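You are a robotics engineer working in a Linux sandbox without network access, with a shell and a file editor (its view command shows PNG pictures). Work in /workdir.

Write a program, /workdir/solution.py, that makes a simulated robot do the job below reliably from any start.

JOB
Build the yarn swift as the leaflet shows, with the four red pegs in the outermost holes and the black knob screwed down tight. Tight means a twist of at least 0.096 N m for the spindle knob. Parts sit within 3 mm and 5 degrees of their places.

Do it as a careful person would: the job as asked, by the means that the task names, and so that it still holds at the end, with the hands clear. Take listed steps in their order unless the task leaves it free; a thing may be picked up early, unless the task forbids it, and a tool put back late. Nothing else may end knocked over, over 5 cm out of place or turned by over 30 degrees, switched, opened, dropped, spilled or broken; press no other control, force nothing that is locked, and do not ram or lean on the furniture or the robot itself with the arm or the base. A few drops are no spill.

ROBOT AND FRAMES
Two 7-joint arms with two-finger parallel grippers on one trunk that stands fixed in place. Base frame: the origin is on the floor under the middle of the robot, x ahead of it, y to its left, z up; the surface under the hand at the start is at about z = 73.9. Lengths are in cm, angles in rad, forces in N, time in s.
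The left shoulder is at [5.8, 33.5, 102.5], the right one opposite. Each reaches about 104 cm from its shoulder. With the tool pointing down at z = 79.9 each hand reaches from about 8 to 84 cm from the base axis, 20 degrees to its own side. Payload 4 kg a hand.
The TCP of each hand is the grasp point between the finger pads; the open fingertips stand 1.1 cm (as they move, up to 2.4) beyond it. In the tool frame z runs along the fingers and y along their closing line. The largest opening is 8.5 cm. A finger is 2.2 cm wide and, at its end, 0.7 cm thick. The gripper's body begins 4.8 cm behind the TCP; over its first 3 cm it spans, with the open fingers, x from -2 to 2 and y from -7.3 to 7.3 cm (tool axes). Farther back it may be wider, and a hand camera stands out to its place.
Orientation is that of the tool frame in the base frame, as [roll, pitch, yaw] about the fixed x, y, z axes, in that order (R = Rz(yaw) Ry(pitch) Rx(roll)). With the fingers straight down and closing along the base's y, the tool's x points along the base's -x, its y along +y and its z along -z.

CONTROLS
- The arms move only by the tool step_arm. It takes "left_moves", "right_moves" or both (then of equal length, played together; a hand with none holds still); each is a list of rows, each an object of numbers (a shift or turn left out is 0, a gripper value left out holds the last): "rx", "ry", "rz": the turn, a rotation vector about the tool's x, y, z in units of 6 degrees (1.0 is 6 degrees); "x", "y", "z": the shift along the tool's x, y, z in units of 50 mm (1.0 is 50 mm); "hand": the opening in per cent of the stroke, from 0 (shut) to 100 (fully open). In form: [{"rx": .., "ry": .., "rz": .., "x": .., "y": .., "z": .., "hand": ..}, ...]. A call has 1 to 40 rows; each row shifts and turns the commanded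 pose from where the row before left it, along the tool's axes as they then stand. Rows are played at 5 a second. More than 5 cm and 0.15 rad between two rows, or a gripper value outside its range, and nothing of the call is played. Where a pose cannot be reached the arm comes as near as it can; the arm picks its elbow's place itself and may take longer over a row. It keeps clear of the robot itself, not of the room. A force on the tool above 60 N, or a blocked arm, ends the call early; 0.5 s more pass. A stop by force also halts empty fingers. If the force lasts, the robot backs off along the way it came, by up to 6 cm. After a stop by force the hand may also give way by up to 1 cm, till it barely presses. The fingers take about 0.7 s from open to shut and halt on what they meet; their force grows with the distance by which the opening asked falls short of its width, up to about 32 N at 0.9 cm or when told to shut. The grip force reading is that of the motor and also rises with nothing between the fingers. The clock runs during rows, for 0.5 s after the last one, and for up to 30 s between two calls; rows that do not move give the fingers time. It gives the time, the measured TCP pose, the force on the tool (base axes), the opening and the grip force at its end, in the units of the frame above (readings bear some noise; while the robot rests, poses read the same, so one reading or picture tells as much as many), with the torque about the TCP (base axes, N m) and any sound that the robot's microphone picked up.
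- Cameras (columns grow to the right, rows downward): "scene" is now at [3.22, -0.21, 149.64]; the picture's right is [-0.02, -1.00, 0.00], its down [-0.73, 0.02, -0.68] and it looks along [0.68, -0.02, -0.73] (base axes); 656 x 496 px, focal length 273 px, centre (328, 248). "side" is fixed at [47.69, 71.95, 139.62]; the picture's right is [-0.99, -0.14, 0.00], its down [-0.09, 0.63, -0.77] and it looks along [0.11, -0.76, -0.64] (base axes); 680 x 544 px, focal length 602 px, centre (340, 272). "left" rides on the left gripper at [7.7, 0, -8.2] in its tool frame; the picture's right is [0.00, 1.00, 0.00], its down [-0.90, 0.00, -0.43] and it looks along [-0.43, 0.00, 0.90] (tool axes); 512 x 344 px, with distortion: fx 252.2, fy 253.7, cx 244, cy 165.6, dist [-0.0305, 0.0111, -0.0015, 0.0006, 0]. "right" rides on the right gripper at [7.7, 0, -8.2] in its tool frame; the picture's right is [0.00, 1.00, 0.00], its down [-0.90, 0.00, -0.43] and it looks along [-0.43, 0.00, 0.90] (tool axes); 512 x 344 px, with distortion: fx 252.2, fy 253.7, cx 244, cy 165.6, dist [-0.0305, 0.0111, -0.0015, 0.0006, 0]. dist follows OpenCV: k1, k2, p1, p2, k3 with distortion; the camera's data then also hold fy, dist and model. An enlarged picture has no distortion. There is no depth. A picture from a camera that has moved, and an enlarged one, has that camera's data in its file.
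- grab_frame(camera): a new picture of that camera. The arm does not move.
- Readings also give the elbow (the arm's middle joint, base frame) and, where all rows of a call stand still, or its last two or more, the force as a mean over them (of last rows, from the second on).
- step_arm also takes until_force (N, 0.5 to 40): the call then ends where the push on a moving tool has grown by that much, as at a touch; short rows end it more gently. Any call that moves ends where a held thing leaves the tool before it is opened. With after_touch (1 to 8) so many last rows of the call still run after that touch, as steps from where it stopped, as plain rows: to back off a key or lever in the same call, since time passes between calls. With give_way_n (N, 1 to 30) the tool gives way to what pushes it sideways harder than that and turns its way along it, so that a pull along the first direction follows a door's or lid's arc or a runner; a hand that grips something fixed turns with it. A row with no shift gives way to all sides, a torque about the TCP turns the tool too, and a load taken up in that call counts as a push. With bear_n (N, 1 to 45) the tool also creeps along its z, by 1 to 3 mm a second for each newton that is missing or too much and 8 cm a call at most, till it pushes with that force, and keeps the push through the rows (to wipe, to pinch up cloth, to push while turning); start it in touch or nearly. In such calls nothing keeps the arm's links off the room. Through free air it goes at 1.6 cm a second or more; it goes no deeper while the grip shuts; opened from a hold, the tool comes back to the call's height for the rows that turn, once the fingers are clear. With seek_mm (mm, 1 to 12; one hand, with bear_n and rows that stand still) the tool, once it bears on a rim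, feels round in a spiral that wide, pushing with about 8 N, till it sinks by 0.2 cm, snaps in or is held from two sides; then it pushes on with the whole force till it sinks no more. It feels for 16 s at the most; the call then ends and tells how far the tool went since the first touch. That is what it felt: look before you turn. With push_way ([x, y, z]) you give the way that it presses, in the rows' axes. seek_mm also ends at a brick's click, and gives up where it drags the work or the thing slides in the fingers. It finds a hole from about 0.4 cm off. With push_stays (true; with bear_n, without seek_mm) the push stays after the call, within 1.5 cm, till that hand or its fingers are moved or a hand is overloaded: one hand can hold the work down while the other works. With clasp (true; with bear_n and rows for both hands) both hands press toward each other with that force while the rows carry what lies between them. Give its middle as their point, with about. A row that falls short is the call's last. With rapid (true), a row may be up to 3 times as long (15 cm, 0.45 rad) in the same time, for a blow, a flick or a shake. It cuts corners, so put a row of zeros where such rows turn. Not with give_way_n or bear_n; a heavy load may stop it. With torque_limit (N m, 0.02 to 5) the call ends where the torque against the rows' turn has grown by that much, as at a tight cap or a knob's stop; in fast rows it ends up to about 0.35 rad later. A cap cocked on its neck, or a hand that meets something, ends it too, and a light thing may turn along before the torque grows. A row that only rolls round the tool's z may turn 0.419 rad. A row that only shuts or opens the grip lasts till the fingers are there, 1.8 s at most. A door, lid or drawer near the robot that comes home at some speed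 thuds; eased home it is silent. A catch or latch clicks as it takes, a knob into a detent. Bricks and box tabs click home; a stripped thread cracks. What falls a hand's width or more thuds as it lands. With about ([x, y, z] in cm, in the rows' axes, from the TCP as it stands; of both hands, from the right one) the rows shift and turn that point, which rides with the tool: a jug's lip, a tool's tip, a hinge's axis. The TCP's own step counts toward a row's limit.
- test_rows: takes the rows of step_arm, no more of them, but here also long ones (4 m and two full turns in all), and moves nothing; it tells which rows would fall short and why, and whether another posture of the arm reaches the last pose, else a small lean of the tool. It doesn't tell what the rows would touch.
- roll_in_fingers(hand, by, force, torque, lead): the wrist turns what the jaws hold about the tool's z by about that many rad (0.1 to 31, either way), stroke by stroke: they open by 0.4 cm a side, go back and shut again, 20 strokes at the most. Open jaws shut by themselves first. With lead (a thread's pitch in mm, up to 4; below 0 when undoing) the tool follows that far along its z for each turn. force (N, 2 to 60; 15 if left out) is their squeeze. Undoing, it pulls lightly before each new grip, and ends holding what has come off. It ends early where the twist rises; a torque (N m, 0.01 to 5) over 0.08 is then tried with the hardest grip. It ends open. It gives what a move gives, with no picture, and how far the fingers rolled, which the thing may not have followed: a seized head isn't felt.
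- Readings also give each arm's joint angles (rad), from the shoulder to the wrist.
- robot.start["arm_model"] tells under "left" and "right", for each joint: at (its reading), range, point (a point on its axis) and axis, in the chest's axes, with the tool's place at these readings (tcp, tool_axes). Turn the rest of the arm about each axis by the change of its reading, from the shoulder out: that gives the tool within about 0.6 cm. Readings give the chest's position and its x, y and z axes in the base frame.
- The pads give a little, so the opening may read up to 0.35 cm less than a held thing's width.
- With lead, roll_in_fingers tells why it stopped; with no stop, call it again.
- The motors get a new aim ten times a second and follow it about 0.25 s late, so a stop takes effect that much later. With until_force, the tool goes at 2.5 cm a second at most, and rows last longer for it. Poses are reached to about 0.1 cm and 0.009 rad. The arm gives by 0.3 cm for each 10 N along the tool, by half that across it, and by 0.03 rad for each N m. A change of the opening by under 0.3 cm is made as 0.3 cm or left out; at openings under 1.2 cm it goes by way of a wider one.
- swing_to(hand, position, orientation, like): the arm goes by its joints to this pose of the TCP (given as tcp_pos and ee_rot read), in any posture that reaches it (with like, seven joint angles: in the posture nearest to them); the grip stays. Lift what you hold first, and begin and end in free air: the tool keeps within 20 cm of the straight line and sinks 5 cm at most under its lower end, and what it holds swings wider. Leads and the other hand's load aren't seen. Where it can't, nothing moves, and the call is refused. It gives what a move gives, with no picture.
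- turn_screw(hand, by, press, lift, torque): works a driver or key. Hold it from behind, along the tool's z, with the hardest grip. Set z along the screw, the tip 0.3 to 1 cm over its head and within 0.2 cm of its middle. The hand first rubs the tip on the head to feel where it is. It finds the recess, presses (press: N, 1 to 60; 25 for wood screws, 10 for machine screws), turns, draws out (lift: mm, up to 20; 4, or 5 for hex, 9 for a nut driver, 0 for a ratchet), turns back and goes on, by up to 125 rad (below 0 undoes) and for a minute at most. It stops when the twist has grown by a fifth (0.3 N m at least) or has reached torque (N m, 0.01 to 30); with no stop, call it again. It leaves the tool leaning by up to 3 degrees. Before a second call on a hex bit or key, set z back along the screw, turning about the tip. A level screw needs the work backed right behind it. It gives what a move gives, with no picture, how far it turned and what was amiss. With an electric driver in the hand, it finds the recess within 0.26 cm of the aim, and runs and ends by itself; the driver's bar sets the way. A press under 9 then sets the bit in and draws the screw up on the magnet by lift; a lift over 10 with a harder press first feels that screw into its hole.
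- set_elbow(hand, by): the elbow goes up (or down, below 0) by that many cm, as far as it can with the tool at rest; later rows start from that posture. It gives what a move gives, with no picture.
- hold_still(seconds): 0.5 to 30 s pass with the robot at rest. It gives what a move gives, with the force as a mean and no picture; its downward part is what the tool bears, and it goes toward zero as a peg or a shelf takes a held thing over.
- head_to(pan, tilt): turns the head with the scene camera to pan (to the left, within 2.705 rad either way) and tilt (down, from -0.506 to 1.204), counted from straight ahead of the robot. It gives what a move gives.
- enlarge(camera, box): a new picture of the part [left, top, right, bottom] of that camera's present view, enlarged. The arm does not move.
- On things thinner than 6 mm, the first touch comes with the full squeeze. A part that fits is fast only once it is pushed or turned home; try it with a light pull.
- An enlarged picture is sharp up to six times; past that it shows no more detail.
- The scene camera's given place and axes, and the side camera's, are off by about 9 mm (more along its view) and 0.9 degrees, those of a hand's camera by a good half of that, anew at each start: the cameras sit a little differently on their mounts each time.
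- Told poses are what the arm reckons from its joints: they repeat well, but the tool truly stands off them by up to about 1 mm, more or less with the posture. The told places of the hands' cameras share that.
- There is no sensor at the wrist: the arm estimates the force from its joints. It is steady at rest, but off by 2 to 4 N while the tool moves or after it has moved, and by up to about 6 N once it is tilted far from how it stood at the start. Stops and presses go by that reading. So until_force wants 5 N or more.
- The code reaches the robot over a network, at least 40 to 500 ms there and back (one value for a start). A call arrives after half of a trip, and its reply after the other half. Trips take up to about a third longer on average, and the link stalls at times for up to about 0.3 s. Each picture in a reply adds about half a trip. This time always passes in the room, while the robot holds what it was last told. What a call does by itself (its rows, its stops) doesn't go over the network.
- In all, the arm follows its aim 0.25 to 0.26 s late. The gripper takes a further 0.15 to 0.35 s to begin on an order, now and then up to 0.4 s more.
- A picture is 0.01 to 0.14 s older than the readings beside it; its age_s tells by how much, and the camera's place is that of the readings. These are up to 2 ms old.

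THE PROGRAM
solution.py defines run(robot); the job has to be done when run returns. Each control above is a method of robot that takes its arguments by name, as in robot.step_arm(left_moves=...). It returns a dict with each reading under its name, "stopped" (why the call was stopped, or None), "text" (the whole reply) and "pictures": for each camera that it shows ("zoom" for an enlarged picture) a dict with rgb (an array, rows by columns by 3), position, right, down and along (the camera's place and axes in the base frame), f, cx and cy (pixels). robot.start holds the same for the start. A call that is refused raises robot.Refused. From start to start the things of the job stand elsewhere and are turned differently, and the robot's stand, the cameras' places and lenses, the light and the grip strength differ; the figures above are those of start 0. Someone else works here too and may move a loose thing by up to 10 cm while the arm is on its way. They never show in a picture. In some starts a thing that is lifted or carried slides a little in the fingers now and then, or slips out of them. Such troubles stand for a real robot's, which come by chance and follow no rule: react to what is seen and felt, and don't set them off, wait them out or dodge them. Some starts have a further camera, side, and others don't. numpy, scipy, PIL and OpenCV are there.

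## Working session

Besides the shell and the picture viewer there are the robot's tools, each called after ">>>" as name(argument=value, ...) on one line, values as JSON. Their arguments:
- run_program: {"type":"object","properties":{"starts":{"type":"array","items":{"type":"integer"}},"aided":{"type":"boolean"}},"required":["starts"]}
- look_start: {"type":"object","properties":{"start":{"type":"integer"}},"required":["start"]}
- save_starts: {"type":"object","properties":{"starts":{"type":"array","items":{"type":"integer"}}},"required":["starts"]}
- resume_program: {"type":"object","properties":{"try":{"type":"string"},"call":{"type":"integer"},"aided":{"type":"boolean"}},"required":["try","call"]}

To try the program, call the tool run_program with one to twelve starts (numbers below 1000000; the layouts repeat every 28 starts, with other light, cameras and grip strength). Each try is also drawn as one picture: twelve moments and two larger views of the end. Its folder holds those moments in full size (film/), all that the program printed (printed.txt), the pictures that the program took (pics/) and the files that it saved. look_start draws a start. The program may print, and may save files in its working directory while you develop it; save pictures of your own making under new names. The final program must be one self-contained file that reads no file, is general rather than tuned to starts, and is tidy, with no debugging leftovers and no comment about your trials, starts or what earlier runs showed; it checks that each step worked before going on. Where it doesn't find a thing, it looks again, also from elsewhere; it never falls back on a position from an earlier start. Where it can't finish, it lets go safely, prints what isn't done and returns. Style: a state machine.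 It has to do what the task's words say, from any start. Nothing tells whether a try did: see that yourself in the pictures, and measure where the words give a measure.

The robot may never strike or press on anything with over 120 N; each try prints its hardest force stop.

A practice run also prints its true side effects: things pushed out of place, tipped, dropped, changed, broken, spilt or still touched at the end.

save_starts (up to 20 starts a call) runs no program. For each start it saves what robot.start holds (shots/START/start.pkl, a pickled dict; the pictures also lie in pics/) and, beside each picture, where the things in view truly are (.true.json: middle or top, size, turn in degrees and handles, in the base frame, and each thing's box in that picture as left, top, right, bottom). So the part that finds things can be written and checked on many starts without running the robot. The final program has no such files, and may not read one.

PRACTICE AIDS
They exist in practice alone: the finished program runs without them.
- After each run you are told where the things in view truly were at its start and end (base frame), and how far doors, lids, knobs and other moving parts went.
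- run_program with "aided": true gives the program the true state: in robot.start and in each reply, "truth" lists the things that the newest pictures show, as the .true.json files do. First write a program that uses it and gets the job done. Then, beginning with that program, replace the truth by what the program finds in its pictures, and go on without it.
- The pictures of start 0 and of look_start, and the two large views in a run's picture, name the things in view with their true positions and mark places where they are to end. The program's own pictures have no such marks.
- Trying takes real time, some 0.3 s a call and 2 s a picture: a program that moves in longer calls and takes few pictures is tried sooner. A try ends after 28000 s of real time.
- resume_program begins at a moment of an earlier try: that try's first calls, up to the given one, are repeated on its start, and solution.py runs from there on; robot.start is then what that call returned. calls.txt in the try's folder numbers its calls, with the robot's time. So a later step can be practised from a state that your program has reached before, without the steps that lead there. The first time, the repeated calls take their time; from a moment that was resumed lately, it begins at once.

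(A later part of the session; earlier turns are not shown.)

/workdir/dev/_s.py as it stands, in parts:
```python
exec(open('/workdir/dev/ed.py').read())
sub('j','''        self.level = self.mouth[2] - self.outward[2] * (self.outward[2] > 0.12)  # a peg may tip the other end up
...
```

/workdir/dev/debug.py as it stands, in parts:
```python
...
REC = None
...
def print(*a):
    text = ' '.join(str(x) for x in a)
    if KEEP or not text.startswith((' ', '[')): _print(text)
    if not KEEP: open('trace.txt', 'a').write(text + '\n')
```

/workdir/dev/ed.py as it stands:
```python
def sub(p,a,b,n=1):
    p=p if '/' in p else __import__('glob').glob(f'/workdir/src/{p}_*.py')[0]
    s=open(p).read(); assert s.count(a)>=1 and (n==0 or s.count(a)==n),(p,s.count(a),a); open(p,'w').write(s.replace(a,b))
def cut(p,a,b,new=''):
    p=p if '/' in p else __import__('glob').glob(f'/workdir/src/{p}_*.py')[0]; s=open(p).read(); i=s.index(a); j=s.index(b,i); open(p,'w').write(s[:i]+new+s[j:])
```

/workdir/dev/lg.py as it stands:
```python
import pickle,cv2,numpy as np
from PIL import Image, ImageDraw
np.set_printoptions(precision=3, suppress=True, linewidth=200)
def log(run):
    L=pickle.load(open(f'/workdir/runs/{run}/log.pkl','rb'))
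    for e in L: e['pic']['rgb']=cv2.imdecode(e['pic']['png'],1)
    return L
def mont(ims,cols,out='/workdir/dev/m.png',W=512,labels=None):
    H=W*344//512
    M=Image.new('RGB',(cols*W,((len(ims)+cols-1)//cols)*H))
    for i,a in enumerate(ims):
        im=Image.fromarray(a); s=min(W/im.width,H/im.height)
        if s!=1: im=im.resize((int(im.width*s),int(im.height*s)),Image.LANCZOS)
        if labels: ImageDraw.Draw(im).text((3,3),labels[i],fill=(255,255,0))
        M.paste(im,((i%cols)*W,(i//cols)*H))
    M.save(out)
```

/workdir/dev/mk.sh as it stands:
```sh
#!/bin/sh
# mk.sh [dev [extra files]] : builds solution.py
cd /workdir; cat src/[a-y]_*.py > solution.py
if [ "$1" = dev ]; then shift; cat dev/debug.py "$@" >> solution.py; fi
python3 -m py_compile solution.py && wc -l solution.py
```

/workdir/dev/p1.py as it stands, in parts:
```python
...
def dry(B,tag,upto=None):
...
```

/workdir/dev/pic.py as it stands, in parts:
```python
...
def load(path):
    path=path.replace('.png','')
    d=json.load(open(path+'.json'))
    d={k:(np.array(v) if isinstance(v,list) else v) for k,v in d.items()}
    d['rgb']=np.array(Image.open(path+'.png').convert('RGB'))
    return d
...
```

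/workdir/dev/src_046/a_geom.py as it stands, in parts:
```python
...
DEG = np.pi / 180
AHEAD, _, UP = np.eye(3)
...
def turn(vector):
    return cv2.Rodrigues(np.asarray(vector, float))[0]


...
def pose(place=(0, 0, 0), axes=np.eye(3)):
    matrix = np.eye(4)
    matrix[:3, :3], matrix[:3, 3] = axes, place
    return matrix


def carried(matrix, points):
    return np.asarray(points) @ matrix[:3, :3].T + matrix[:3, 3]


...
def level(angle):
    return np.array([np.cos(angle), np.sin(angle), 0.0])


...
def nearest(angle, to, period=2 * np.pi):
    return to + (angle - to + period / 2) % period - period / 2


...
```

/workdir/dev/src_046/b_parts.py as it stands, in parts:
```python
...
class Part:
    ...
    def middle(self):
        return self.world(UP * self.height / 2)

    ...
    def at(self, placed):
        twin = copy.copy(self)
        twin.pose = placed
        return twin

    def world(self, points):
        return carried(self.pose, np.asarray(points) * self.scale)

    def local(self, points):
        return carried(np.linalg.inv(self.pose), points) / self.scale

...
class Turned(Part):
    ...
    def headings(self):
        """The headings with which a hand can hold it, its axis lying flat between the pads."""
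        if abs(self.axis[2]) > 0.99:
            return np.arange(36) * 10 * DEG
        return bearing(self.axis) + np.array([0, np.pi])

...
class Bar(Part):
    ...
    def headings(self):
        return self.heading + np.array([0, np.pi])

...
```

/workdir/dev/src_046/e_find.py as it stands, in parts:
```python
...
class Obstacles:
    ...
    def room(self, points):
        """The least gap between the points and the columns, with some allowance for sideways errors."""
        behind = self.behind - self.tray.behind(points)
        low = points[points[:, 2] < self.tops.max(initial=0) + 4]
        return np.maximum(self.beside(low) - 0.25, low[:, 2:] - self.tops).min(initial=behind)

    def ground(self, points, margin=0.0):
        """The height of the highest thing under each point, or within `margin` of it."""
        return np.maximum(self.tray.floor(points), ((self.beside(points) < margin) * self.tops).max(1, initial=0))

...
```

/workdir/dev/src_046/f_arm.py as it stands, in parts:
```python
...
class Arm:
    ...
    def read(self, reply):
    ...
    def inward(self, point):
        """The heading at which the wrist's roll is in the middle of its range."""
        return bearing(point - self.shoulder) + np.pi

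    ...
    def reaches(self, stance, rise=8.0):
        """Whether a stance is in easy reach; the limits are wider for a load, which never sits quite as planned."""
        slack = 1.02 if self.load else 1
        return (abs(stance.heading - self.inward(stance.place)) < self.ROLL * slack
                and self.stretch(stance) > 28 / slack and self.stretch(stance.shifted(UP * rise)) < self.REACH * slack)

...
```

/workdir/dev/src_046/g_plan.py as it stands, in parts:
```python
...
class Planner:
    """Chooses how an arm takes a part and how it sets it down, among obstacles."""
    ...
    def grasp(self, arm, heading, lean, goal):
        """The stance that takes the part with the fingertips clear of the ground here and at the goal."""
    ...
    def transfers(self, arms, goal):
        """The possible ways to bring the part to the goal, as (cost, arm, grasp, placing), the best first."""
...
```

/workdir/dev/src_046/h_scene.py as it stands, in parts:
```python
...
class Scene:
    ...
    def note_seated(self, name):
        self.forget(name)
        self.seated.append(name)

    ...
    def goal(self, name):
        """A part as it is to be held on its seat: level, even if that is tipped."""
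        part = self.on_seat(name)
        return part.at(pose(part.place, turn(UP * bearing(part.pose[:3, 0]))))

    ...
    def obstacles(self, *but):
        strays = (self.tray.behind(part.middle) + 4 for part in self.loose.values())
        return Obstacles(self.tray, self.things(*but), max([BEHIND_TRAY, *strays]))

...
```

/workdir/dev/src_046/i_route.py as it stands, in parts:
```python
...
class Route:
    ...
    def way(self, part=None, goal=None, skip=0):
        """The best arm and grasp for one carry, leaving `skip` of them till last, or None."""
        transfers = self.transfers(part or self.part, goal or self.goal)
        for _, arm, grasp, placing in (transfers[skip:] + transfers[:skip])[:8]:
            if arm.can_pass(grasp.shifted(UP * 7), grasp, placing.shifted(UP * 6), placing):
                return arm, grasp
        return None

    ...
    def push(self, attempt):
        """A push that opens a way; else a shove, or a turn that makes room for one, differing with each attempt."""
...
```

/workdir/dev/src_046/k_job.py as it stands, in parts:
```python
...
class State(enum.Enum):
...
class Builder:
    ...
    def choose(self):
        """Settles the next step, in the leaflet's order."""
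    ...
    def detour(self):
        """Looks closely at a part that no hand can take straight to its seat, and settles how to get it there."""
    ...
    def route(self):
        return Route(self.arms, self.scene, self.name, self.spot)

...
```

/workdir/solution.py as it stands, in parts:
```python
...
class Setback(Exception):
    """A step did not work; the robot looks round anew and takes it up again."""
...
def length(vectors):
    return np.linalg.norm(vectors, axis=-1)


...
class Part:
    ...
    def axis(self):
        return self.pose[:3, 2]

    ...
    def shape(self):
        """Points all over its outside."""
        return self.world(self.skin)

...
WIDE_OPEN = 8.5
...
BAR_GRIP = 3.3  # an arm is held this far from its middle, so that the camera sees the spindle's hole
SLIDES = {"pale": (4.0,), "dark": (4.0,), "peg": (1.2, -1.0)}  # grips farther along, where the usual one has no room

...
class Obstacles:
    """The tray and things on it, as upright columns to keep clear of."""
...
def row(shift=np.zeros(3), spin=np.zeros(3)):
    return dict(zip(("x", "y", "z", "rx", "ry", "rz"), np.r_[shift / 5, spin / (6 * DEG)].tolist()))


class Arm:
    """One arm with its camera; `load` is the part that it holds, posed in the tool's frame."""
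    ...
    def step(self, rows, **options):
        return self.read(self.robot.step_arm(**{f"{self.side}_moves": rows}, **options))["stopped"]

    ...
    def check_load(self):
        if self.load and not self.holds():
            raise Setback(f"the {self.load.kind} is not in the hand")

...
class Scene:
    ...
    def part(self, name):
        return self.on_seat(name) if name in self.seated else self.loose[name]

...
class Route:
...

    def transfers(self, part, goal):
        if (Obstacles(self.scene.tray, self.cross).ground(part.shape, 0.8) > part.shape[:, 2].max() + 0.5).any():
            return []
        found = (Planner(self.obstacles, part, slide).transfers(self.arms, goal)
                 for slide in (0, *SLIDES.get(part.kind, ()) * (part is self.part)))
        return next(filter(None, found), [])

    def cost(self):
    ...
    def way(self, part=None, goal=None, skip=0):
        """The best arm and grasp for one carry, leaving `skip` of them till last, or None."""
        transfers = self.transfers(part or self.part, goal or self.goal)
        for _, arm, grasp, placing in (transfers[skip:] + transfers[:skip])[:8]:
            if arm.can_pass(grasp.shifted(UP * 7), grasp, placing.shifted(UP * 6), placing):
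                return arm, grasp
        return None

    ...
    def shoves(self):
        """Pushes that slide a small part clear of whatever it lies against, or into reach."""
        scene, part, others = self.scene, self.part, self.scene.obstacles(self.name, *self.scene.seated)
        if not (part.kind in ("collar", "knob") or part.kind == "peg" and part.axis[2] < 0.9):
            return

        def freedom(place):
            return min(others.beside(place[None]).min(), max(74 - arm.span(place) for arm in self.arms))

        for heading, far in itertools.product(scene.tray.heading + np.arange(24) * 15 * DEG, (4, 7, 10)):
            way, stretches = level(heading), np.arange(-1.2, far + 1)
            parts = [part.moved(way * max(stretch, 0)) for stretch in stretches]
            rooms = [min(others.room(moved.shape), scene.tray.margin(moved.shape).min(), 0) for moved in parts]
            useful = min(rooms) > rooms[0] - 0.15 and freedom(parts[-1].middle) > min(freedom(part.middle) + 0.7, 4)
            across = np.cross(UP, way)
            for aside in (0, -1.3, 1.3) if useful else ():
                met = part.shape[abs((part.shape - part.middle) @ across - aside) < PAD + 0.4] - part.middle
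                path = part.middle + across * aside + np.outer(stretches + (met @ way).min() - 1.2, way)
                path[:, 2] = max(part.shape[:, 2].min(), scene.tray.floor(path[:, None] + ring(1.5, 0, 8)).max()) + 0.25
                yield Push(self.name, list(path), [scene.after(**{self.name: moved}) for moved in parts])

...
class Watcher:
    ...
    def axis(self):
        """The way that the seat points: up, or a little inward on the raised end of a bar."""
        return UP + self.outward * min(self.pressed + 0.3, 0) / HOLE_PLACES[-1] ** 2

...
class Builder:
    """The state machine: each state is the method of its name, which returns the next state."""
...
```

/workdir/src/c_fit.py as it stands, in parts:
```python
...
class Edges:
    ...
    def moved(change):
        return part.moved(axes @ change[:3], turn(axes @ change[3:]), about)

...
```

```bash
cd /workdir && cat > dev/mc4.py <<'E'
"""mc4.py KIND A:B [v]: plans for bars that were dropped on the way"""
import sys; ARGS=sys.argv[1:]; sys.argv=['x']
exec(open('/workdir/dev/mc.py').read().split("if sys.argv[0]")[0])
XS=np.arange(-21,21.01,.7); RIM=[(y,z) for y in np.linspace(-1.525,1.525,7) for z in(-.86,.86)]+[(y,z) for y in(-1.525,1.525) for z in(-.3,.3)]
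DENSE=np.array([(x,y,z) for x in XS for y,z in RIM])
def rest_bar(B,at,yaw,roll,rng):
    S=B.scene; O=S.obstacles(B.name); x=np.array([0.,roll])
    def z(x):
        A=turn(UP*yaw)@turn([0,x[0],0])@turn(AHEAD*x[1]); P=DENSE@A.T+at*(1,1,0)
        return (O.ground(P)-P[:,2]).max(),A
    best=z(x)[0]
    for k in range(250):
        t=x+rng.normal(size=2)*(.03,.08)*(1 if k<150 else .25); h=z(t)[0]
        if h<best: best,x=h,t
    A=z(x)[1]; return S.loose[B.name].at(pose(at*(1,1,0)+UP*best-A[:,2]*.86*S.scale,A)),x
def dropped(B,rng):
    S=B.scene; p=S.loose[B.name]; g=B.goal(); hub=S.loose['foot'].place
    while True:
        u=rng.random()**.7; at=p.place+u*(g.place-p.place)+rng.normal(size=3)*3; yaw=p.heading+u*nearest(g.heading-p.heading,0,np.pi)+rng.normal()*.2
        if abs(np.cross(level(yaw),hub-at)[2])<3.2 and abs((hub-at)@level(yaw))<23: continue
        q,x=rest_bar(B,at,yaw,rng.choice([0,0,0,.6,-.6,1.2,-1.2,2.3,-2.3,3.1]),rng)
        if abs(x[0])<.3: return q,x
def case(kind,it):
    n=it%20; B=world(n); f=f'/workdir/dev/cache/m2{kind}{n}.pkl'
    if not os.path.exists(f): dry(B,None,kind); pickle.dump((B.scene,B.name),open(f,'wb'))
    B.scene,B.name=pickle.load(open(f,'rb')); B.spot=None; B.aim=lambda *a: False
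    f=f'/workdir/dev/cache/m4{kind}{it}.pkl'
    if not os.path.exists(f): q,x=dropped(B,np.random.default_rng(it)); pickle.dump((q.pose,x),open(f,'wb'))
    P,x=pickle.load(open(f,'rb')); B.scene.loose[kind]=B.scene.loose[kind].at(P); return B,x
if ARGS:
  kind=ARGS[0]; T=collections.Counter()
  for it in range(*map(int,ARGS[1].split(':'))):
    B,x=case(kind,it); S=B.scene; q=S.loose[kind]; out=[]; t0=time.time()
    try:
        for _ in range(8):
            st=B.choose()
            if B.name!=kind: break
            if st is State.DETOUR: st=B.detour()
            if st.name=='PUSH': P=B.route().push(B.steps); out.append('turn' if P.name!=kind else 'push'); B.scene=S=P.scenes[-1]; continue
            if B.spot: S.loose[B.name]=B.spot; out.append('stop')
            else:
                g=B.route().way()[1]; s=abs(S.loose[kind].local(g.place)[0]); out+=['at%.0f'%s]*int(s>5); S.note_seated(B.name)
        else: out.append('LOOP')
    except Setback as e: out.append('FAIL')
    T[' '.join(out)]+=1
    if 'v' in ARGS or len(out)>2 or out and out[-1][0] in 'FL':
        print(it,' '.join(out),'at',q.middle[:2],'h %.1f'%(q.middle[2]-S.tray.centre[2]),'hub',((S.loose['foot'].place-q.middle)@turn(UP*q.heading))[:2],'pitch,roll',x/DEG,'%.0fs'%(time.time()-t0),flush=True)
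  print(T)
E
(timeout 550 python3 dev/mc4.py pale 0:80 > dev/mc4p.txt 2>&1 & timeout 550 python3 dev/mc4.py dark 0:60 > dev/mc4d.txt 2>&1; wait); cat dev/mc4p.txt dev/mc4d.txt
```

```text
Counter({'': 79, 'at7': 1})
56 FAIL at [54.8 -1. ] h 2.3 hub [-20.5   6.5] pitch,roll [  3.2 188.3] 0s
Counter({'': 58, 'at6': 1, 'FAIL': 1})
```

```bash
cd /workdir && cat > dev/mc5.py <<'E'
import sys; A5=sys.argv[1:]; sys.argv=['x']
exec(open('/workdir/dev/mc4.py').read())
def c273(roll=140,dx=(0,0,0)):
    B=world(21); S=B.scene; dry(B,None,'pale'); f=S.loose['foot']; S.loose['foot']=f.moved((np.array([63.1,17.3,0])-f.place)*(1,1,0))
    A=turn(UP*-34*DEG)@turn(AHEAD*-roll*DEG)
    S.loose['pale']=S.loose['pale'].at(pose(np.array([58,11.4,76.3])+dx-A[:,2]*.86*S.scale,A)); B.aim=lambda *a: False; B.choose(); return B
def why(B,slides=(0,4,6,8,-2,-3.3,-6.6,-10.6)):
    S=B.scene; q=S.loose[B.name]; O=S.obstacles(B.name); g=B.goal()
    print('axis',q.axis,'over',q.overturned,'mid',q.middle,'mat',S.tray.centre[2])
    for slide in slides:
        P=Planner(O,q,slide)
        for arm in B.arms:
            for h in q.headings():
                out=[]
                for lean in np.array([-30,-15,0,15])*DEG:
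                    s=P.grasp(arm,h,lean,g)
                    out.append('none' if s is None else ('%.1f'%O.room(carried(s.tool,P.hand)))+('' if arm.reaches(s) else 'R'))
                print(slide,arm.side,'%.0f'%(nearest(h-arm.inward(q.middle),0)/DEG),out)
        print(' transfers',len(P.transfers(B.arms,g)))
if A5: why(c273()); B,x=case('dark',56); B.choose(); why(B,(0,4,8,-6.6))
E
ls shots | tr '\n' ' ' | cut -c1-200
```

```text
0 1 10 100 101 102 103 11 112 113 114 115 116 117 118 119 12 120 121 122 123 124 125 126 127 128 129 13 130 131 14 140 141 142 143 144 145 146 147 148 149 15 150 151 152 153 154 155 156 157 158 159 16
```

>>> save_starts(starts=[20,21,22,23,24,25,26,27])

```text
shots/20: start.pkl, pics/000_scene.true.json, pics/000_right.true.json, pics/000_left.true.json, pics/000_side.true.json
shots/21: start.pkl, pics/000_scene.true.json, pics/000_right.true.json, pics/000_left.true.json, pics/000_side.true.json
shots/22: start.pkl, pics/000_scene.true.json, pics/000_right.true.json, pics/000_left.true.json, pics/000_side.true.json
shots/23: start.pkl, pics/000_scene.true.json, pics/000_right.true.json, pics/000_left.true.json, pics/000_side.true.json
shots/24: start.pkl, pics/000_scene.true.json, pics/000_right.true.json, pics/000_left.true.json, pics/000_side.true.json
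shots/25: start.pkl, pics/000_scene.true.json, pics/000_right.true.json, pics/000_left.true.json, pics/000_side.true.json
shots/26: start.pkl, pics/000_scene.true.json, pics/000_right.true.json, pics/000_left.true.json, pics/000_side.true.json
shots/27: start.pkl, pics/000_scene.true.json, pics/000_right.true.json, pics/000_left.true.json, pics/000_side.true.json
```

```bash
cd /workdir && python3 dev/mc5.py go 2>&1 | grep -v " \(right\|left\) -\?1[3-8][0-9] "
```

```text
axis [ 0.4  0.5 -0.8] over True mid [58.  11.4 76.3] mat 73.7
0 left -11 ['-0.2', '-0.2', '-0.0', '-0.2']
0 right 105 ['-0.2R', '-0.2R', '-0.0', '-0.2']
0 right -75 ['-0.2', '-0.2', '-0.0R', '-0.2R']
 transfers 0
4 left -11 ['-0.2', '-0.2', '-0.0', '0.3R']
4 right 105 ['0.7R', '0.8', '0.9', '0.9']
4 right -75 ['-0.2', '-0.2', '-0.0R', '0.3R']
 transfers 1
6 left -11 ['0.3', '0.3', '0.5', '0.8R']
6 right 105 ['1.9R', '2.2', '2.6', '2.7']
6 right -75 ['0.3', '0.3', '0.5R', '0.8R']
 transfers 13
8 left -11 ['1.0', '1.1', '1.1', '1.4R']
8 right 105 ['2.7', '3.2', '3.8', '4.5']
8 right -75 ['1.0', '1.1', '1.1R', '1.4R']
 transfers 12
-2 left -11 ['-0.2', '-0.2', '-0.0', '-0.2']
-2 right 105 ['-0.2R', '-0.2R', '-0.0', '-0.2']
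-2 right -75 ['-0.2', '-0.2', '-0.0', '-0.2R']
 transfers 0
-3.3 left -11 ['-0.2', '-0.2', '-0.0', '-0.2']
-3.3 right 105 ['-0.2R', '-0.2R', '-0.0', '-0.2']
-3.3 right -75 ['-0.2', '-0.2', '-0.0', '-0.2R']
 transfers 0
-6.6 left -11 ['-0.2', '-0.2', '-0.0', '-0.2']
-6.6 right 105 ['-0.2R', '-0.2R', '-0.0R', '-0.2']
-6.6 right -75 ['-0.2', '-0.2', '-0.0', '-0.2R']
 transfers 0
-10.6 left -11 ['1.1', '0.9', '0.9', '0.8']
-10.6 right 105 ['0.3R', '0.3R', '-0.0R', '-0.2']
-10.6 right -75 ['1.1', '0.9', '0.9', '0.8']
 transfers 16
axis [ 0.1  0.  -1. ] over True mid [54.8 -1.  76.9] mat 74.64999999999999
0 left 120 ['8.1', '8.1', '6.8', '4.9']
0 left -60 ['6.7', '8.1', '8.1', '8.6']
0 right 52 ['8.1', '8.1', '6.8', '4.9']
0 right -128 ['6.7', '8.1', '8.1', '8.6']
 transfers 20
4 left 120 ['4.9', '4.8', '4.2', '3.4']
4 left -60 ['8.1', '8.4', '9.3', '10.4']
4 right 52 ['4.9', '4.8', '4.2', '3.4']
4 right -128 ['8.1', '8.4', '9.3', '10.4']
 transfers 41
8 left 120 ['1.2', '1.0', '1.1', '1.0']
8 left -60 ['8.9', '10.0', '11.5', '13.1R']
8 right 52 ['1.2', '1.0', '1.1', '1.0R']
8 right -128 ['8.9', '10.0', '11.5', '13.1']
 transfers 40
-6.6 left 120 ['9.5R', '8.6', '8.1', '6.7']
-6.6 left -60 ['5.2', '6.1', '7.7', '8.1']
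-6.6 right 52 ['9.5', '8.6', '8.1', '6.7']
-6.6 right -128 ['5.2R', '6.1R', '7.7R', '8.1R']
 transfers 34
```

```bash
cd /workdir && python3 - <<'E'
exec(open('/workdir/dev/ed.py').read())
sub('b','''SLIDES = {"pale": (4.0,), "dark": (4.0,), "peg": (1.2, -1.0)}  # grips farther along, where the usual one has no room''',
'''SLIDES = {"pale": (4, 6, 8), "dark": (4, 6, 8), "peg": (1.2, -1)}  # grips farther along, if the usual one has no room''')
sub('i','''    def transfers(self, part, goal):
        if (Obstacles(self.scene.tray, self.cross).ground(part.shape, 0.8) > part.shape[:, 2].max() + 0.5).any():
            return []
        found = (Planner(self.obstacles, part, slide).transfers(self.arms, goal)
                 for slide in (0, *SLIDES.get(part.kind, ()) * (part is self.part)))
        return next(filter(None, found), [])
''','''    def transfers(self, part, goal, count=1):
        """The best few transfers, those with the usual grip first; none for a part that lies under the cross."""
        if (Obstacles(self.scene.tray, self.cross).ground(part.shape, 0.8) > part.shape[:, 2].max() + 0.5).any():
            return []
        found = (transfer for slide in (0, *SLIDES.get(part.kind, ()) * (part is self.part))
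                 for transfer in Planner(self.obstacles, part, slide).transfers(self.arms, goal))
        return list(itertools.islice(found, count))
''')
sub('i','''        transfers = self.transfers(part or self.part, goal or self.goal)
''','''        transfers = self.transfers(part or self.part, goal or self.goal, skip + 8)
''')
sub('i','''        """Pushes that slide a small part clear of whatever it lies against, or into reach."""''','''        """Pushes that slide a part clear of whatever it lies against, or into reach."""''')
sub('i','''        if not (part.kind in ("collar", "knob") or part.kind == "peg" and part.axis[2] < 0.9):
''','''        if part.kind == "foot" or part.kind == "peg" and part.axis[2] > 0.9:
''')
sub('i','''                path = part.middle + across * aside + np.outer(stretches + (met @ way).min() - 1.2, way)''',
'''                path = part.middle + across * aside + np.outer(stretches + (met @ way).min(initial=0) - 1.2, way)''')
E
head -5 dev/h.py; dev/mk.sh; awk 'length>120{print FILENAME": "FNR}' solution.py; python3 dev/mc4.py dark 56:57 v; python3 - <<'E'
import sys; sys.argv=['x']
exec(open('/workdir/dev/mc5.py').read())
for roll in (130,140,150):
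  for dx in ((0,0,0),(.3,.3,0),(-.3,-.3,-.3)):
    B=c273(roll,np.array(dx)); w=B.route().way(); print(roll,dx,w and (w[0].side,B.scene.loose['pale'].local(w[1].place),w[1].lean/DEG))
E
dev/mk.sh dev
```

```text
import sys,glob,os,pickle,time,json; sys.path.insert(0,'/workdir/dev')
from lg import *
src=''.join(open(f).read() for f in sorted(glob.glob('/workdir/src/[a-y]_*.py')))
open('/workdir/dev/_all.py','w').write(src)
exec(compile(src,'/workdir/dev/_all.py','exec'))
2245 solution.py
56 push push push push at [54.8 -1. ] h 2.3 hub [-20.5   6.5] pitch,roll [  3.2 188.3] 8s
Counter({'push push push push': 1})
130 (0, 0, 0) ('left', array([ 7.3, -1.4, -0.3]), np.float64(5.0))
130 (0.3, 0.3, 0) ('left', array([ 7.3, -1.4, -0.3]), np.float64(5.0))
130 (-0.3, -0.3, -0.3) ('left', array([ 9.1, -1.4, -0.3]), np.float64(0.0))
140 (0, 0, 0) ('left', array([ 7.3, -1.1, -0.5]), np.float64(5.0))
140 (0.3, 0.3, 0) ('left', array([ 7.3, -1.1, -0.5]), np.float64(5.0))
140 (-0.3, -0.3, -0.3) ('left', array([ 9.1, -1.1, -0.5]), np.float64(0.0))
150 (0, 0, 0) ('left', array([ 7.3, -0.9, -0.7]), np.float64(5.0))
150 (0.3, 0.3, 0) ('left', array([ 7.3, -0.9, -0.7]), np.float64(5.0))
150 (-0.3, -0.3, -0.3) ('left', array([ 9.1, -0.9, -0.7]), np.float64(0.0))
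2365 solution.py
```

```bash
cd /workdir && cat > dev/x_drop2.py <<'E'

# ---- DEV: drops both bars close to the spindle; stops once they are seated
DROP = dict(near=None, done=set())
def prelude(B):
    global RNG
    RNG = np.random.default_rng(int(B.robot.start['pictures']['scene']['rgb'].astype(int).sum()))
    if any('foot' in t['name'] and length(np.array(t['centre'][:2]) - (72.7, 7.3)) < 0.5 for t in REC.truth): DROP['done'] |= {'pale', 'dark'}
_fetch = Builder.fetch
def _fetch2(self):
    DROP['near'] = None
    r = _fetch(self)
    if self.name in ('pale', 'dark') and self.name not in DROP['done']:
        DROP['near'], DROP['hub'] = RNG.uniform(3, 13), self.goal().place
    DROP['done'].add(self.name)
    return r
Builder.fetch = _fetch2
_play = Arm.play
def _play2(self, rows, touch=None):
    if self.load and DROP['near'] is not None and not touch:
        tool = self.tool
        for k, r in enumerate(rows):
            tool = tool @ pose(5 * np.array([r['x'], r['y'], r['z']]), turn(6 * DEG * np.array([r['rx'], r['ry'], r['rz']])))
            if length(((tool @ self.load.pose)[:3, 3] - DROP['hub'])[:2]) < DROP['near'] and k < 38:
                DROP['near'] = None
                rows = [dict(r) for r in rows[:k + 1]]
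                rows[max(0, k - 2)]['hand'] = float(100 * (self.opening + 0.8) / WIDE_OPEN)
                self.step(rows + [row()] * 2); self.step([{'hand': 0}])
                print(f'INJECTED DROP {self.load.kind} call {len(REC.log) - 1}')
                self.check_load()
                raise Setback('still held after the injected drop')
    return _play(self, rows, touch)
Arm.play = _play2
_choose = Builder.choose
def _choose2(self):
    return State.END if 'dark' in self.scene.seated else _choose(self)
Builder.choose = _choose2
MOST_SETBACKS = 14
E
dev/mk.sh dev dev/x_drop2.py
```

```text
2402 solution.py
```

>>> run_program(starts=[273,0,1,3,5,6,9,12,16,20,23,26], aided=true)

```text
start 273: the program ran to its end; ended at 384 s after 336 calls; force stops 0; side effects: none; picture: runs/050_start273/film.png
truly, at the start (base frame, cm): swift foot middle [72.7, 7.3, 77.3], turned -77.0 degrees; bearing collar middle [76.5, -28.0, 74.5], turned 129.0 degrees; pale swift arm middle [50.6, 21.6, 74.6], turned -77.0 degrees; dark swift arm middle [65.4, -13.9, 74.6], turned -77.0 degrees; red swift peg middle [62.6, 41.0, 78.3], turned -77.0 degrees; red swift peg middle [68.3, 42.4, 78.3], turned -77.0 degrees; red swift peg middle [63.9, 35.3, 78.3], turned -77.0 degrees; red swift peg middle [69.6, 36.7, 78.3], turned -77.0 degrees; spindle knob middle [73.2, -20.1, 75.2], turned 111.0 degrees; green project tray middle [66.9, 6.0, 74.2], turned -77.0 degrees
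truly, at the end (base frame, cm): swift foot middle [63.0, 17.4, 77.3], turned -76.0 degrees; bearing collar middle [63.0, 17.4, 76.9], turned -168.0 degrees; pale swift arm middle [63.0, 17.5, 78.5], turned -45.0 degrees; dark swift arm middle [63.0, 17.4, 78.5], turned -135.0 degrees; red swift peg middle [62.6, 41.0, 78.3], turned -77.0 degrees; red swift peg middle [68.3, 42.4, 78.3], turned -77.0 degrees; red swift peg middle [63.9, 35.3, 78.3], turned -77.0 degrees; red swift peg middle [69.6, 36.7, 78.3], turned -77.0 degrees; spindle knob middle [73.2, -20.1, 75.2], turned 111.0 degrees
fetch: the collar is not in the hand
Not done: seating the knob, seating the peg 1, seating the peg 2, seating the peg 3, seating the peg 4, tightening the knob

start 0: the program ran to its end; ended at 1992 s after 688 calls; force stops 0; side effects: none; picture: runs/050_start0/film.png
truly, at the start (base frame, cm): swift foot middle [67.4, -1.4, 78.0], turned -96.0 degrees; bearing collar middle [60.8, -29.8, 75.3], turned -61.0 degrees; pale swift arm middle [50.0, 12.5, 75.4], turned 82.0 degrees; dark swift arm middle [53.6, -18.7, 75.4], turned -96.0 degrees; red swift peg middle [68.8, 33.0, 79.0], turned -96.0 degrees; red swift peg middle [74.5, 32.5, 79.0], turned -96.0 degrees; red swift peg middle [68.2, 27.3, 79.0], turned -96.0 degrees; red swift peg middle [73.9, 26.8, 79.0], turned -96.0 degrees; spindle knob middle [58.3, -34.7, 75.9], turned -104.0 degrees; green project tray middle [61.4, -0.8, 74.9], turned -96.0 degrees
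truly, at the end (base frame, cm): swift foot middle [61.6, 11.2, 78.0], turned -96.0 degrees; bearing collar middle [61.7, 11.1, 77.6], turned -61.0 degrees; pale swift arm middle [49.1, 10.9, 76.4], turned 93.0 degrees; dark swift arm middle [53.6, -18.7, 75.4], turned -96.0 degrees; red swift peg middle [68.8, 33.0, 79.0], turned -96.0 degrees; red swift peg middle [74.5, 32.5, 79.0], turned -96.0 degrees; red swift peg middle [68.2, 27.3, 79.0], turned -96.0 degrees; red swift peg middle [73.9, 26.8, 79.0], turned -96.0 degrees; spindle knob middle [58.3, -34.7, 75.9], turned -104.0 degrees
INJECTED DROP pale call 187
line_up: the pale is not in the hand
fetch: the pale is not where it was
survey: not found: pale
survey: not found: pale
survey: not found: pale
survey: not found: pale
survey: not found: pale
survey: not found: pale
survey: not found: pale
survey: not found: pale
detour: the pale is not where it was
survey: not found: pale
survey: not found: pale
survey: not found: pale
survey: not found: pale
Not done: seating the pale, seating the dark, seating the knob, seating the peg 1, seating the peg 2, seating the peg 3, seating the peg 4, tightening the knob

start 1: the program ran to its end; ended at 581 s after 403 calls; force stops 0; side effects: none; picture: runs/050_start1/film.png
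truly, at the start (base frame, cm): swift foot middle [67.3, -11.6, 78.8], turned -98.0 degrees; bearing collar middle [64.5, -33.8, 76.0], turned -43.0 degrees; pale swift arm middle [53.0, 9.9, 76.1], turned 81.0 degrees; dark swift arm middle [52.9, -28.6, 76.1], turned -98.0 degrees; red swift peg middle [69.8, 23.1, 79.8], turned -98.0 degrees; red swift peg middle [75.6, 22.3, 79.8], turned -98.0 degrees; red swift peg middle [69.1, 17.3, 79.8], turned -98.0 degrees; red swift peg middle [74.8, 16.6, 79.8], turned -98.0 degrees; spindle knob middle [59.8, -44.3, 76.7], turned -79.0 degrees; green project tray middle [61.4, -10.8, 75.7], turned -98.0 degrees
truly, at the end (base frame, cm): swift foot middle [62.0, 2.8, 78.8], turned -88.0 degrees; bearing collar middle [62.1, 2.9, 78.3], turned 2.0 degrees; pale swift arm middle [62.0, 2.9, 80.0], turned -163.0 degrees; dark swift arm middle [62.0, 2.9, 79.9], turned -73.0 degrees; red swift peg middle [69.8, 23.1, 79.8], turned -98.0 degrees; red swift peg middle [75.6, 22.3, 79.8], turned -98.0 degrees; red swift peg middle [69.1, 17.3, 79.8], turned -98.0 degrees; red swift peg middle [74.8, 16.6, 79.8], turned -98.0 degrees; spindle knob middle [59.8, -44.3, 76.7], turned -79.0 degrees
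INJECTED DROP pale call 181
line_up: the pale is not in the hand
INJECTED DROP dark call 286
line_up: the dark is not in the hand
survey: the pale is not seen clearly
survey: the pale is not seen clearly
Not done: seating the knob, seating the peg 1, seating the peg 2, seating the peg 3, seating the peg 4, tightening the knob

start 3: the program ran to its end; ended at 665 s after 446 calls; force stops 0; side effects: none; picture: runs/050_start3/film.png
truly, at the start (base frame, cm): swift foot middle [62.7, -1.1, 78.6], turned -101.0 degrees; bearing collar middle [52.6, -25.6, 75.8], turned 77.0 degrees; pale swift arm middle [48.5, 20.9, 75.9], turned -101.0 degrees; dark swift arm middle [47.4, -17.5, 75.9], turned -101.0 degrees; red swift peg middle [67.2, 33.6, 79.6], turned -101.0 degrees; red swift peg middle [72.9, 32.5, 79.6], turned -101.0 degrees; red swift peg middle [66.1, 27.9, 79.6], turned -101.0 degrees; red swift peg middle [71.8, 26.8, 79.6], turned -101.0 degrees; spindle knob middle [61.8, -27.4, 76.5], turned 126.0 degrees; green project tray middle [56.8, 0.0, 75.5], turned -101.0 degrees
truly, at the end (base frame, cm): swift foot middle [62.7, -1.1, 78.6], turned -101.0 degrees; bearing collar middle [62.7, -1.1, 78.1], turned 86.0 degrees; pale swift arm middle [62.7, -1.2, 79.8], turned -60.0 degrees; dark swift arm middle [62.6, -1.1, 79.7], turned -150.0 degrees; red swift peg middle [67.2, 33.6, 79.6], turned -101.0 degrees; red swift peg middle [72.9, 32.5, 79.6], turned -101.0 degrees; red swift peg middle [66.1, 27.9, 79.6], turned -101.0 degrees; red swift peg middle [71.8, 26.8, 79.6], turned -101.0 degrees; spindle knob middle [61.8, -27.4, 76.5], turned 126.0 degrees
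INJECTED DROP pale call 154
line_up: the pale is not in the hand
fetch: the pale is not in the hand
turn_over: the pale is not in the hand
INJECTED DROP dark call 334
line_up: the dark is not in the hand
Not done: seating the knob, seating the peg 1, seating the peg 2, seating the peg 3, seating the peg 4, tightening the knob

start 5: the program ran to its end; ended at 513 s after 407 calls; force stops 0; side effects: none; picture: runs/050_start5/film.png
truly, at the start (base frame, cm): swift foot middle [64.7, -5.7, 78.3], turned -96.0 degrees; bearing collar middle [55.9, -27.8, 75.4], turned 155.0 degrees; pale swift arm middle [48.6, 15.4, 75.5], turned -96.0 degrees; dark swift arm middle [50.5, -23.4, 75.5], turned -96.0 degrees; red swift peg middle [66.5, 29.8, 79.3], turned -96.0 degrees; red swift peg middle [72.4, 29.1, 79.3], turned -96.0 degrees; red swift peg middle [65.8, 23.9, 79.3], turned -96.0 degrees; red swift peg middle [71.7, 23.3, 79.3], turned -96.0 degrees; spindle knob middle [57.6, -42.3, 76.1], turned 30.0 degrees; green project tray middle [58.7, -5.0, 75.1], turned -96.0 degrees
truly, at the end (base frame, cm): swift foot middle [58.6, 7.0, 78.3], turned -97.0 degrees; bearing collar middle [58.7, 7.0, 77.8], turned -127.0 degrees; pale swift arm middle [58.7, 7.0, 79.5], turned -71.0 degrees; dark swift arm middle [58.7, 7.0, 79.4], turned -161.0 degrees; red swift peg middle [66.5, 29.8, 79.3], turned -96.0 degrees; red swift peg middle [72.4, 29.1, 79.3], turned -96.0 degrees; red swift peg middle [65.8, 23.9, 79.3], turned -96.0 degrees; red swift peg middle [71.7, 23.3, 79.3], turned -96.0 degrees; spindle knob middle [57.6, -42.3, 76.1], turned 30.0 degrees
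line_up: the collar is not in the hand
INJECTED DROP pale call 212
line_up: the pale is not in the hand
INJECTED DROP dark call 315
line_up: the dark is not in the hand
Not done: seating the knob, seating the peg 1, seating the peg 2, seating the peg 3, seating the peg 4, tightening the knob

start 6: the program ran to its end; ended at 356 s after 336 calls; force stops 0; side effects: none; picture: runs/050_start6/film.png
truly, at the start (base frame, cm): swift foot middle [60.5, 17.3, 77.7], turned -87.0 degrees; bearing collar middle [64.7, -6.7, 74.9], turned 17.0 degrees; pale swift arm middle [41.4, 35.1, 75.0], turned -87.0 degrees; dark swift arm middle [49.6, -2.1, 75.0], turned -87.0 degrees; red swift peg middle [56.4, 51.9, 78.6], turned -87.0 degrees; red swift peg middle [62.2, 52.2, 78.6], turned -87.0 degrees; red swift peg middle [56.7, 46.1, 78.6], turned -87.0 degrees; red swift peg middle [62.5, 46.4, 78.6], turned -87.0 degrees; spindle knob middle [65.3, -12.8, 75.6], turned -110.0 degrees; green project tray middle [54.5, 17.0, 74.5], turned -87.0 degrees
truly, at the end (base frame, cm): swift foot middle [60.5, 17.3, 77.7], turned -87.0 degrees; bearing collar middle [60.5, 17.4, 77.2], turned 20.0 degrees; pale swift arm middle [60.5, 17.3, 78.8], turned -37.0 degrees; dark swift arm middle [60.5, 17.2, 78.8], turned 53.0 degrees; red swift peg middle [56.4, 51.9, 78.6], turned -87.0 degrees; red swift peg middle [62.2, 52.2, 78.6], turned -87.0 degrees; red swift peg middle [56.7, 46.1, 78.6], turned -87.0 degrees; red swift peg middle [62.5, 46.4, 78.6], turned -87.0 degrees; spindle knob middle [65.3, -12.8, 75.6], turned -110.0 degrees
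INJECTED DROP pale call 149
line_up: the pale is not in the hand
INJECTED DROP dark call 250
line_up: the dark is not in the hand
Not done: seating the knob, seating the peg 1, seating the peg 2, seating the peg 3, seating the peg 4, tightening the knob

start 9: the program ran to its end; ended at 520 s after 404 calls; force stops 0; side effects: none; picture: runs/050_start9/film.png
truly, at the start (base frame, cm): swift foot middle [74.4, 14.7, 77.2], turned -86.0 degrees; bearing collar middle [73.7, -16.5, 74.4], turned 155.0 degrees; pale swift arm middle [55.2, 32.4, 74.5], turned -86.0 degrees; dark swift arm middle [63.6, -4.7, 74.5], turned -86.0 degrees; red swift peg middle [70.1, 49.2, 78.2], turned -86.0 degrees; red swift peg middle [75.9, 49.5, 78.2], turned -86.0 degrees; red swift peg middle [70.5, 43.4, 78.2], turned -86.0 degrees; red swift peg middle [76.2, 43.8, 78.2], turned -86.0 degrees; spindle knob middle [71.8, -10.6, 75.1], turned 107.0 degrees
truly, at the end (base frame, cm): swift foot middle [66.8, 24.9, 77.2], turned -86.0 degrees; bearing collar middle [66.7, 24.8, 76.7], turned 161.0 degrees; pale swift arm middle [66.7, 24.8, 78.4], turned -33.0 degrees; dark swift arm middle [66.7, 24.8, 78.3], turned 57.0 degrees; red swift peg middle [70.1, 49.2, 78.2], turned -86.0 degrees; red swift peg middle [75.9, 49.5, 78.2], turned -86.0 degrees; red swift peg middle [70.5, 43.4, 78.2], turned -86.0 degrees; red swift peg middle [76.2, 43.8, 78.2], turned -86.0 degrees; spindle knob middle [71.8, -10.6, 75.1], turned 107.0 degrees
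INJECTED DROP pale call 184
line_up: the pale is not in the hand
INJECTED DROP dark call 291
line_up: the dark is not in the hand
Not done: seating the knob, seating the peg 1, seating the peg 2, seating the peg 3, seating the peg 4, tightening the knob

start 12: the program ran to its end; ended at 659 s after 403 calls; force stops 0; side effects: none; picture: runs/050_start12/film.png
truly, at the start (base frame, cm): swift foot middle [76.6, 15.4, 78.6], turned -82.0 degrees; bearing collar middle [76.8, -16.6, 75.9], turned -14.0 degrees; pale swift arm middle [56.1, 31.3, 76.0], turned -82.0 degrees; dark swift arm middle [67.5, -4.8, 76.0], turned -82.0 degrees; red swift peg middle [69.4, 49.3, 79.6], turned -82.0 degrees; red swift peg middle [75.1, 50.1, 79.6], turned -82.0 degrees; red swift peg middle [70.3, 43.6, 79.6], turned -82.0 degrees; red swift peg middle [76.0, 44.4, 79.6], turned -82.0 degrees; spindle knob middle [73.2, -10.5, 76.5], turned 112.0 degrees; green project tray middle [70.6, 14.5, 75.5], turned -82.0 degrees
truly, at the end (base frame, cm): swift foot middle [68.1, 24.9, 78.6], turned -82.0 degrees; bearing collar middle [68.0, 25.0, 78.2], turned -4.0 degrees; pale swift arm middle [68.0, 24.9, 79.8], turned -42.0 degrees; dark swift arm middle [68.0, 24.9, 79.8], turned 49.0 degrees; red swift peg middle [69.4, 49.3, 79.6], turned -82.0 degrees; red swift peg middle [75.1, 50.1, 79.6], turned -82.0 degrees; red swift peg middle [70.3, 43.6, 79.6], turned -82.0 degrees; red swift peg middle [76.0, 44.4, 79.6], turned -82.0 degrees; spindle knob middle [73.2, -10.5, 76.5], turned 112.0 degrees
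line_up: the collar is not in the hand
INJECTED DROP pale call 213
line_up: the pale is not in the hand
INJECTED DROP dark call 314
line_up: the dark is not in the hand
Not done: seating the knob, seating the peg 1, seating the peg 2, seating the peg 3, seating the peg 4, tightening the knob

start 16: the program ran to its end; ended at 455 s after 351 calls; force stops 0; side effects: none; picture: runs/050_start16/film.png
truly, at the start (base frame, cm): swift foot middle [63.0, 18.8, 78.3], turned -75.0 degrees; bearing collar middle [66.8, -16.5, 75.5], turned 149.0 degrees; pale swift arm middle [40.2, 32.8, 75.6], turned -75.0 degrees; dark swift arm middle [56.2, -3.0, 75.6], turned -75.0 degrees; red swift peg middle [51.8, 52.9, 79.4], turned -75.0 degrees; red swift peg middle [57.6, 54.4, 79.4], turned -75.0 degrees; red swift peg middle [53.3, 47.1, 79.4], turned -75.0 degrees; red swift peg middle [59.1, 48.7, 79.4], turned -75.0 degrees; spindle knob middle [71.6, -3.2, 76.2], turned 150.0 degrees; green project tray middle [57.2, 17.3, 75.1], turned -75.0 degrees
truly, at the end (base frame, cm): swift foot middle [63.0, 18.8, 78.3], turned -75.0 degrees; bearing collar middle [62.9, 18.9, 77.9], turned -134.0 degrees; pale swift arm middle [63.0, 18.9, 79.5], turned -17.0 degrees; dark swift arm middle [62.9, 18.8, 79.5], turned 73.0 degrees; red swift peg middle [51.8, 52.9, 79.4], turned -75.0 degrees; red swift peg middle [57.6, 54.4, 79.4], turned -75.0 degrees; red swift peg middle [53.3, 47.1, 79.4], turned -75.0 degrees; red swift peg middle [59.1, 48.7, 79.4], turned -75.0 degrees; spindle knob middle [71.6, -3.2, 76.2], turned 150.0 degrees
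INJECTED DROP pale call 153
line_up: the pale is not in the hand
INJECTED DROP dark call 261
line_up: the dark is not in the hand
Not done: seating the knob, seating the peg 1, seating the peg 2, seating the peg 3, seating the peg 4, tightening the knob

start 20: the program ran to its end; ended at 498 s after 423 calls; force stops 0; side effects: none; picture: runs/050_start20/film.png
truly, at the start (base frame, cm): swift foot middle [72.8, 17.4, 77.6], turned -83.0 degrees; bearing collar middle [58.8, -11.7, 74.8], turned -66.0 degrees; pale swift arm middle [52.1, 34.2, 74.9], turned -83.0 degrees; dark swift arm middle [63.2, -3.4, 74.9], turned -83.0 degrees; red swift peg middle [66.3, 52.5, 78.6], turned -83.0 degrees; red swift peg middle [72.2, 53.3, 78.6], turned -83.0 degrees; red swift peg middle [67.0, 46.6, 78.6], turned -83.0 degrees; red swift peg middle [72.9, 47.4, 78.6], turned -83.0 degrees; spindle knob middle [81.8, -20.6, 75.5], turned -113.0 degrees; green project tray middle [66.9, 16.6, 74.4], turned -83.0 degrees
truly, at the end (base frame, cm): swift foot middle [64.3, 28.5, 77.6], turned -82.0 degrees; bearing collar middle [64.3, 28.6, 77.1], turned -63.0 degrees; pale swift arm middle [64.3, 28.5, 78.8], turned -50.0 degrees; dark swift arm middle [64.3, 28.6, 78.8], turned 40.0 degrees; red swift peg middle [66.3, 52.5, 78.6], turned -83.0 degrees; red swift peg middle [72.2, 53.3, 78.6], turned -83.0 degrees; red swift peg middle [67.0, 46.6, 78.6], turned -83.0 degrees; red swift peg middle [72.9, 47.4, 78.6], turned -83.0 degrees; spindle knob middle [81.8, -20.6, 75.5], turned -113.0 degrees
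fetch: the collar is not in the hand
INJECTED DROP pale call 210
line_up: the pale is not in the hand
line_up: the pale is not in the hand
line_up: the dark is not in the hand
Not done: seating the knob, seating the peg 1, seating the peg 2, seating the peg 3, seating the peg 4, tightening the knob

start 23: the program ran to its end; ended at 603 s after 402 calls; force stops 0; side effects: none; picture: runs/050_start23/film.png
truly, at the start (base frame, cm): swift foot middle [71.5, -13.0, 78.2], turned -101.0 degrees; bearing collar middle [68.8, -46.2, 75.5], turned 92.0 degrees; pale swift arm middle [55.2, 3.0, 75.6], turned -100.0 degrees; dark swift arm middle [56.2, -28.9, 75.6], turned -101.0 degrees; red swift peg middle [76.0, 21.0, 79.2], turned -101.0 degrees; red swift peg middle [81.6, 19.9, 79.2], turned -101.0 degrees; red swift peg middle [74.9, 15.4, 79.2], turned -101.0 degrees; red swift peg middle [80.5, 14.3, 79.2], turned -101.0 degrees; spindle knob middle [60.7, -43.9, 76.2], turned -115.0 degrees; green project tray middle [65.6, -11.8, 75.2], turned -101.0 degrees
truly, at the end (base frame, cm): swift foot middle [66.1, 4.7, 78.2], turned -92.0 degrees; bearing collar middle [66.1, 4.8, 77.8], turned 140.0 degrees; pale swift arm middle [66.2, 4.7, 79.4], turned 89.0 degrees; dark swift arm middle [66.2, 4.8, 79.4], turned 178.0 degrees; red swift peg middle [76.0, 21.0, 79.2], turned -101.0 degrees; red swift peg middle [81.6, 19.9, 79.2], turned -101.0 degrees; red swift peg middle [74.9, 15.4, 79.2], turned -101.0 degrees; red swift peg middle [80.5, 14.3, 79.2], turned -101.0 degrees; spindle knob middle [60.7, -43.9, 76.2], turned -115.0 degrees
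INJECTED DROP pale call 187
line_up: the pale is not in the hand
INJECTED DROP dark call 311
line_up: the dark is not in the hand
Not done: seating the knob, seating the peg 1, seating the peg 2, seating the peg 3, seating the peg 4, tightening the knob

start 26: the program ran to its end; ended at 474 s after 384 calls; force stops 0; side effects: none; picture: runs/050_start26/film.png
truly, at the start (base frame, cm): swift foot middle [68.1, 5.9, 77.6], turned -81.0 degrees; bearing collar middle [76.7, -26.5, 74.8], turned 129.0 degrees; pale swift arm middle [47.6, 21.3, 74.9], turned -81.0 degrees; dark swift arm middle [59.2, -14.2, 74.9], turned -81.0 degrees; red swift peg middle [60.6, 39.2, 78.5], turned -81.0 degrees; red swift peg middle [66.2, 40.1, 78.5], turned -81.0 degrees; red swift peg middle [61.5, 33.6, 78.5], turned -81.0 degrees; red swift peg middle [67.1, 34.4, 78.5], turned -81.0 degrees; spindle knob middle [69.6, -26.6, 75.5], turned -175.0 degrees; green project tray middle [62.1, 4.9, 74.5], turned -81.0 degrees
truly, at the end (base frame, cm): swift foot middle [60.8, 15.5, 77.6], turned -81.0 degrees; bearing collar middle [60.8, 15.5, 77.1], turned -169.0 degrees; pale swift arm middle [60.8, 15.6, 78.7], turned -41.0 degrees; dark swift arm middle [60.8, 15.5, 78.7], turned 49.0 degrees; red swift peg middle [60.6, 39.2, 78.5], turned -81.0 degrees; red swift peg middle [66.2, 40.1, 78.5], turned -81.0 degrees; red swift peg middle [61.5, 33.6, 78.5], turned -81.0 degrees; red swift peg middle [67.1, 34.4, 78.5], turned -81.0 degrees; spindle knob middle [69.6, -26.6, 75.5], turned -175.0 degrees
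INJECTED DROP pale call 187
line_up: the pale is not in the hand
INJECTED DROP dark call 291
line_up: the dark is not in the hand
Not done: seating the knob, seating the peg 1, seating the peg 2, seating the peg 3, seating the peg 4, tightening the knob
```

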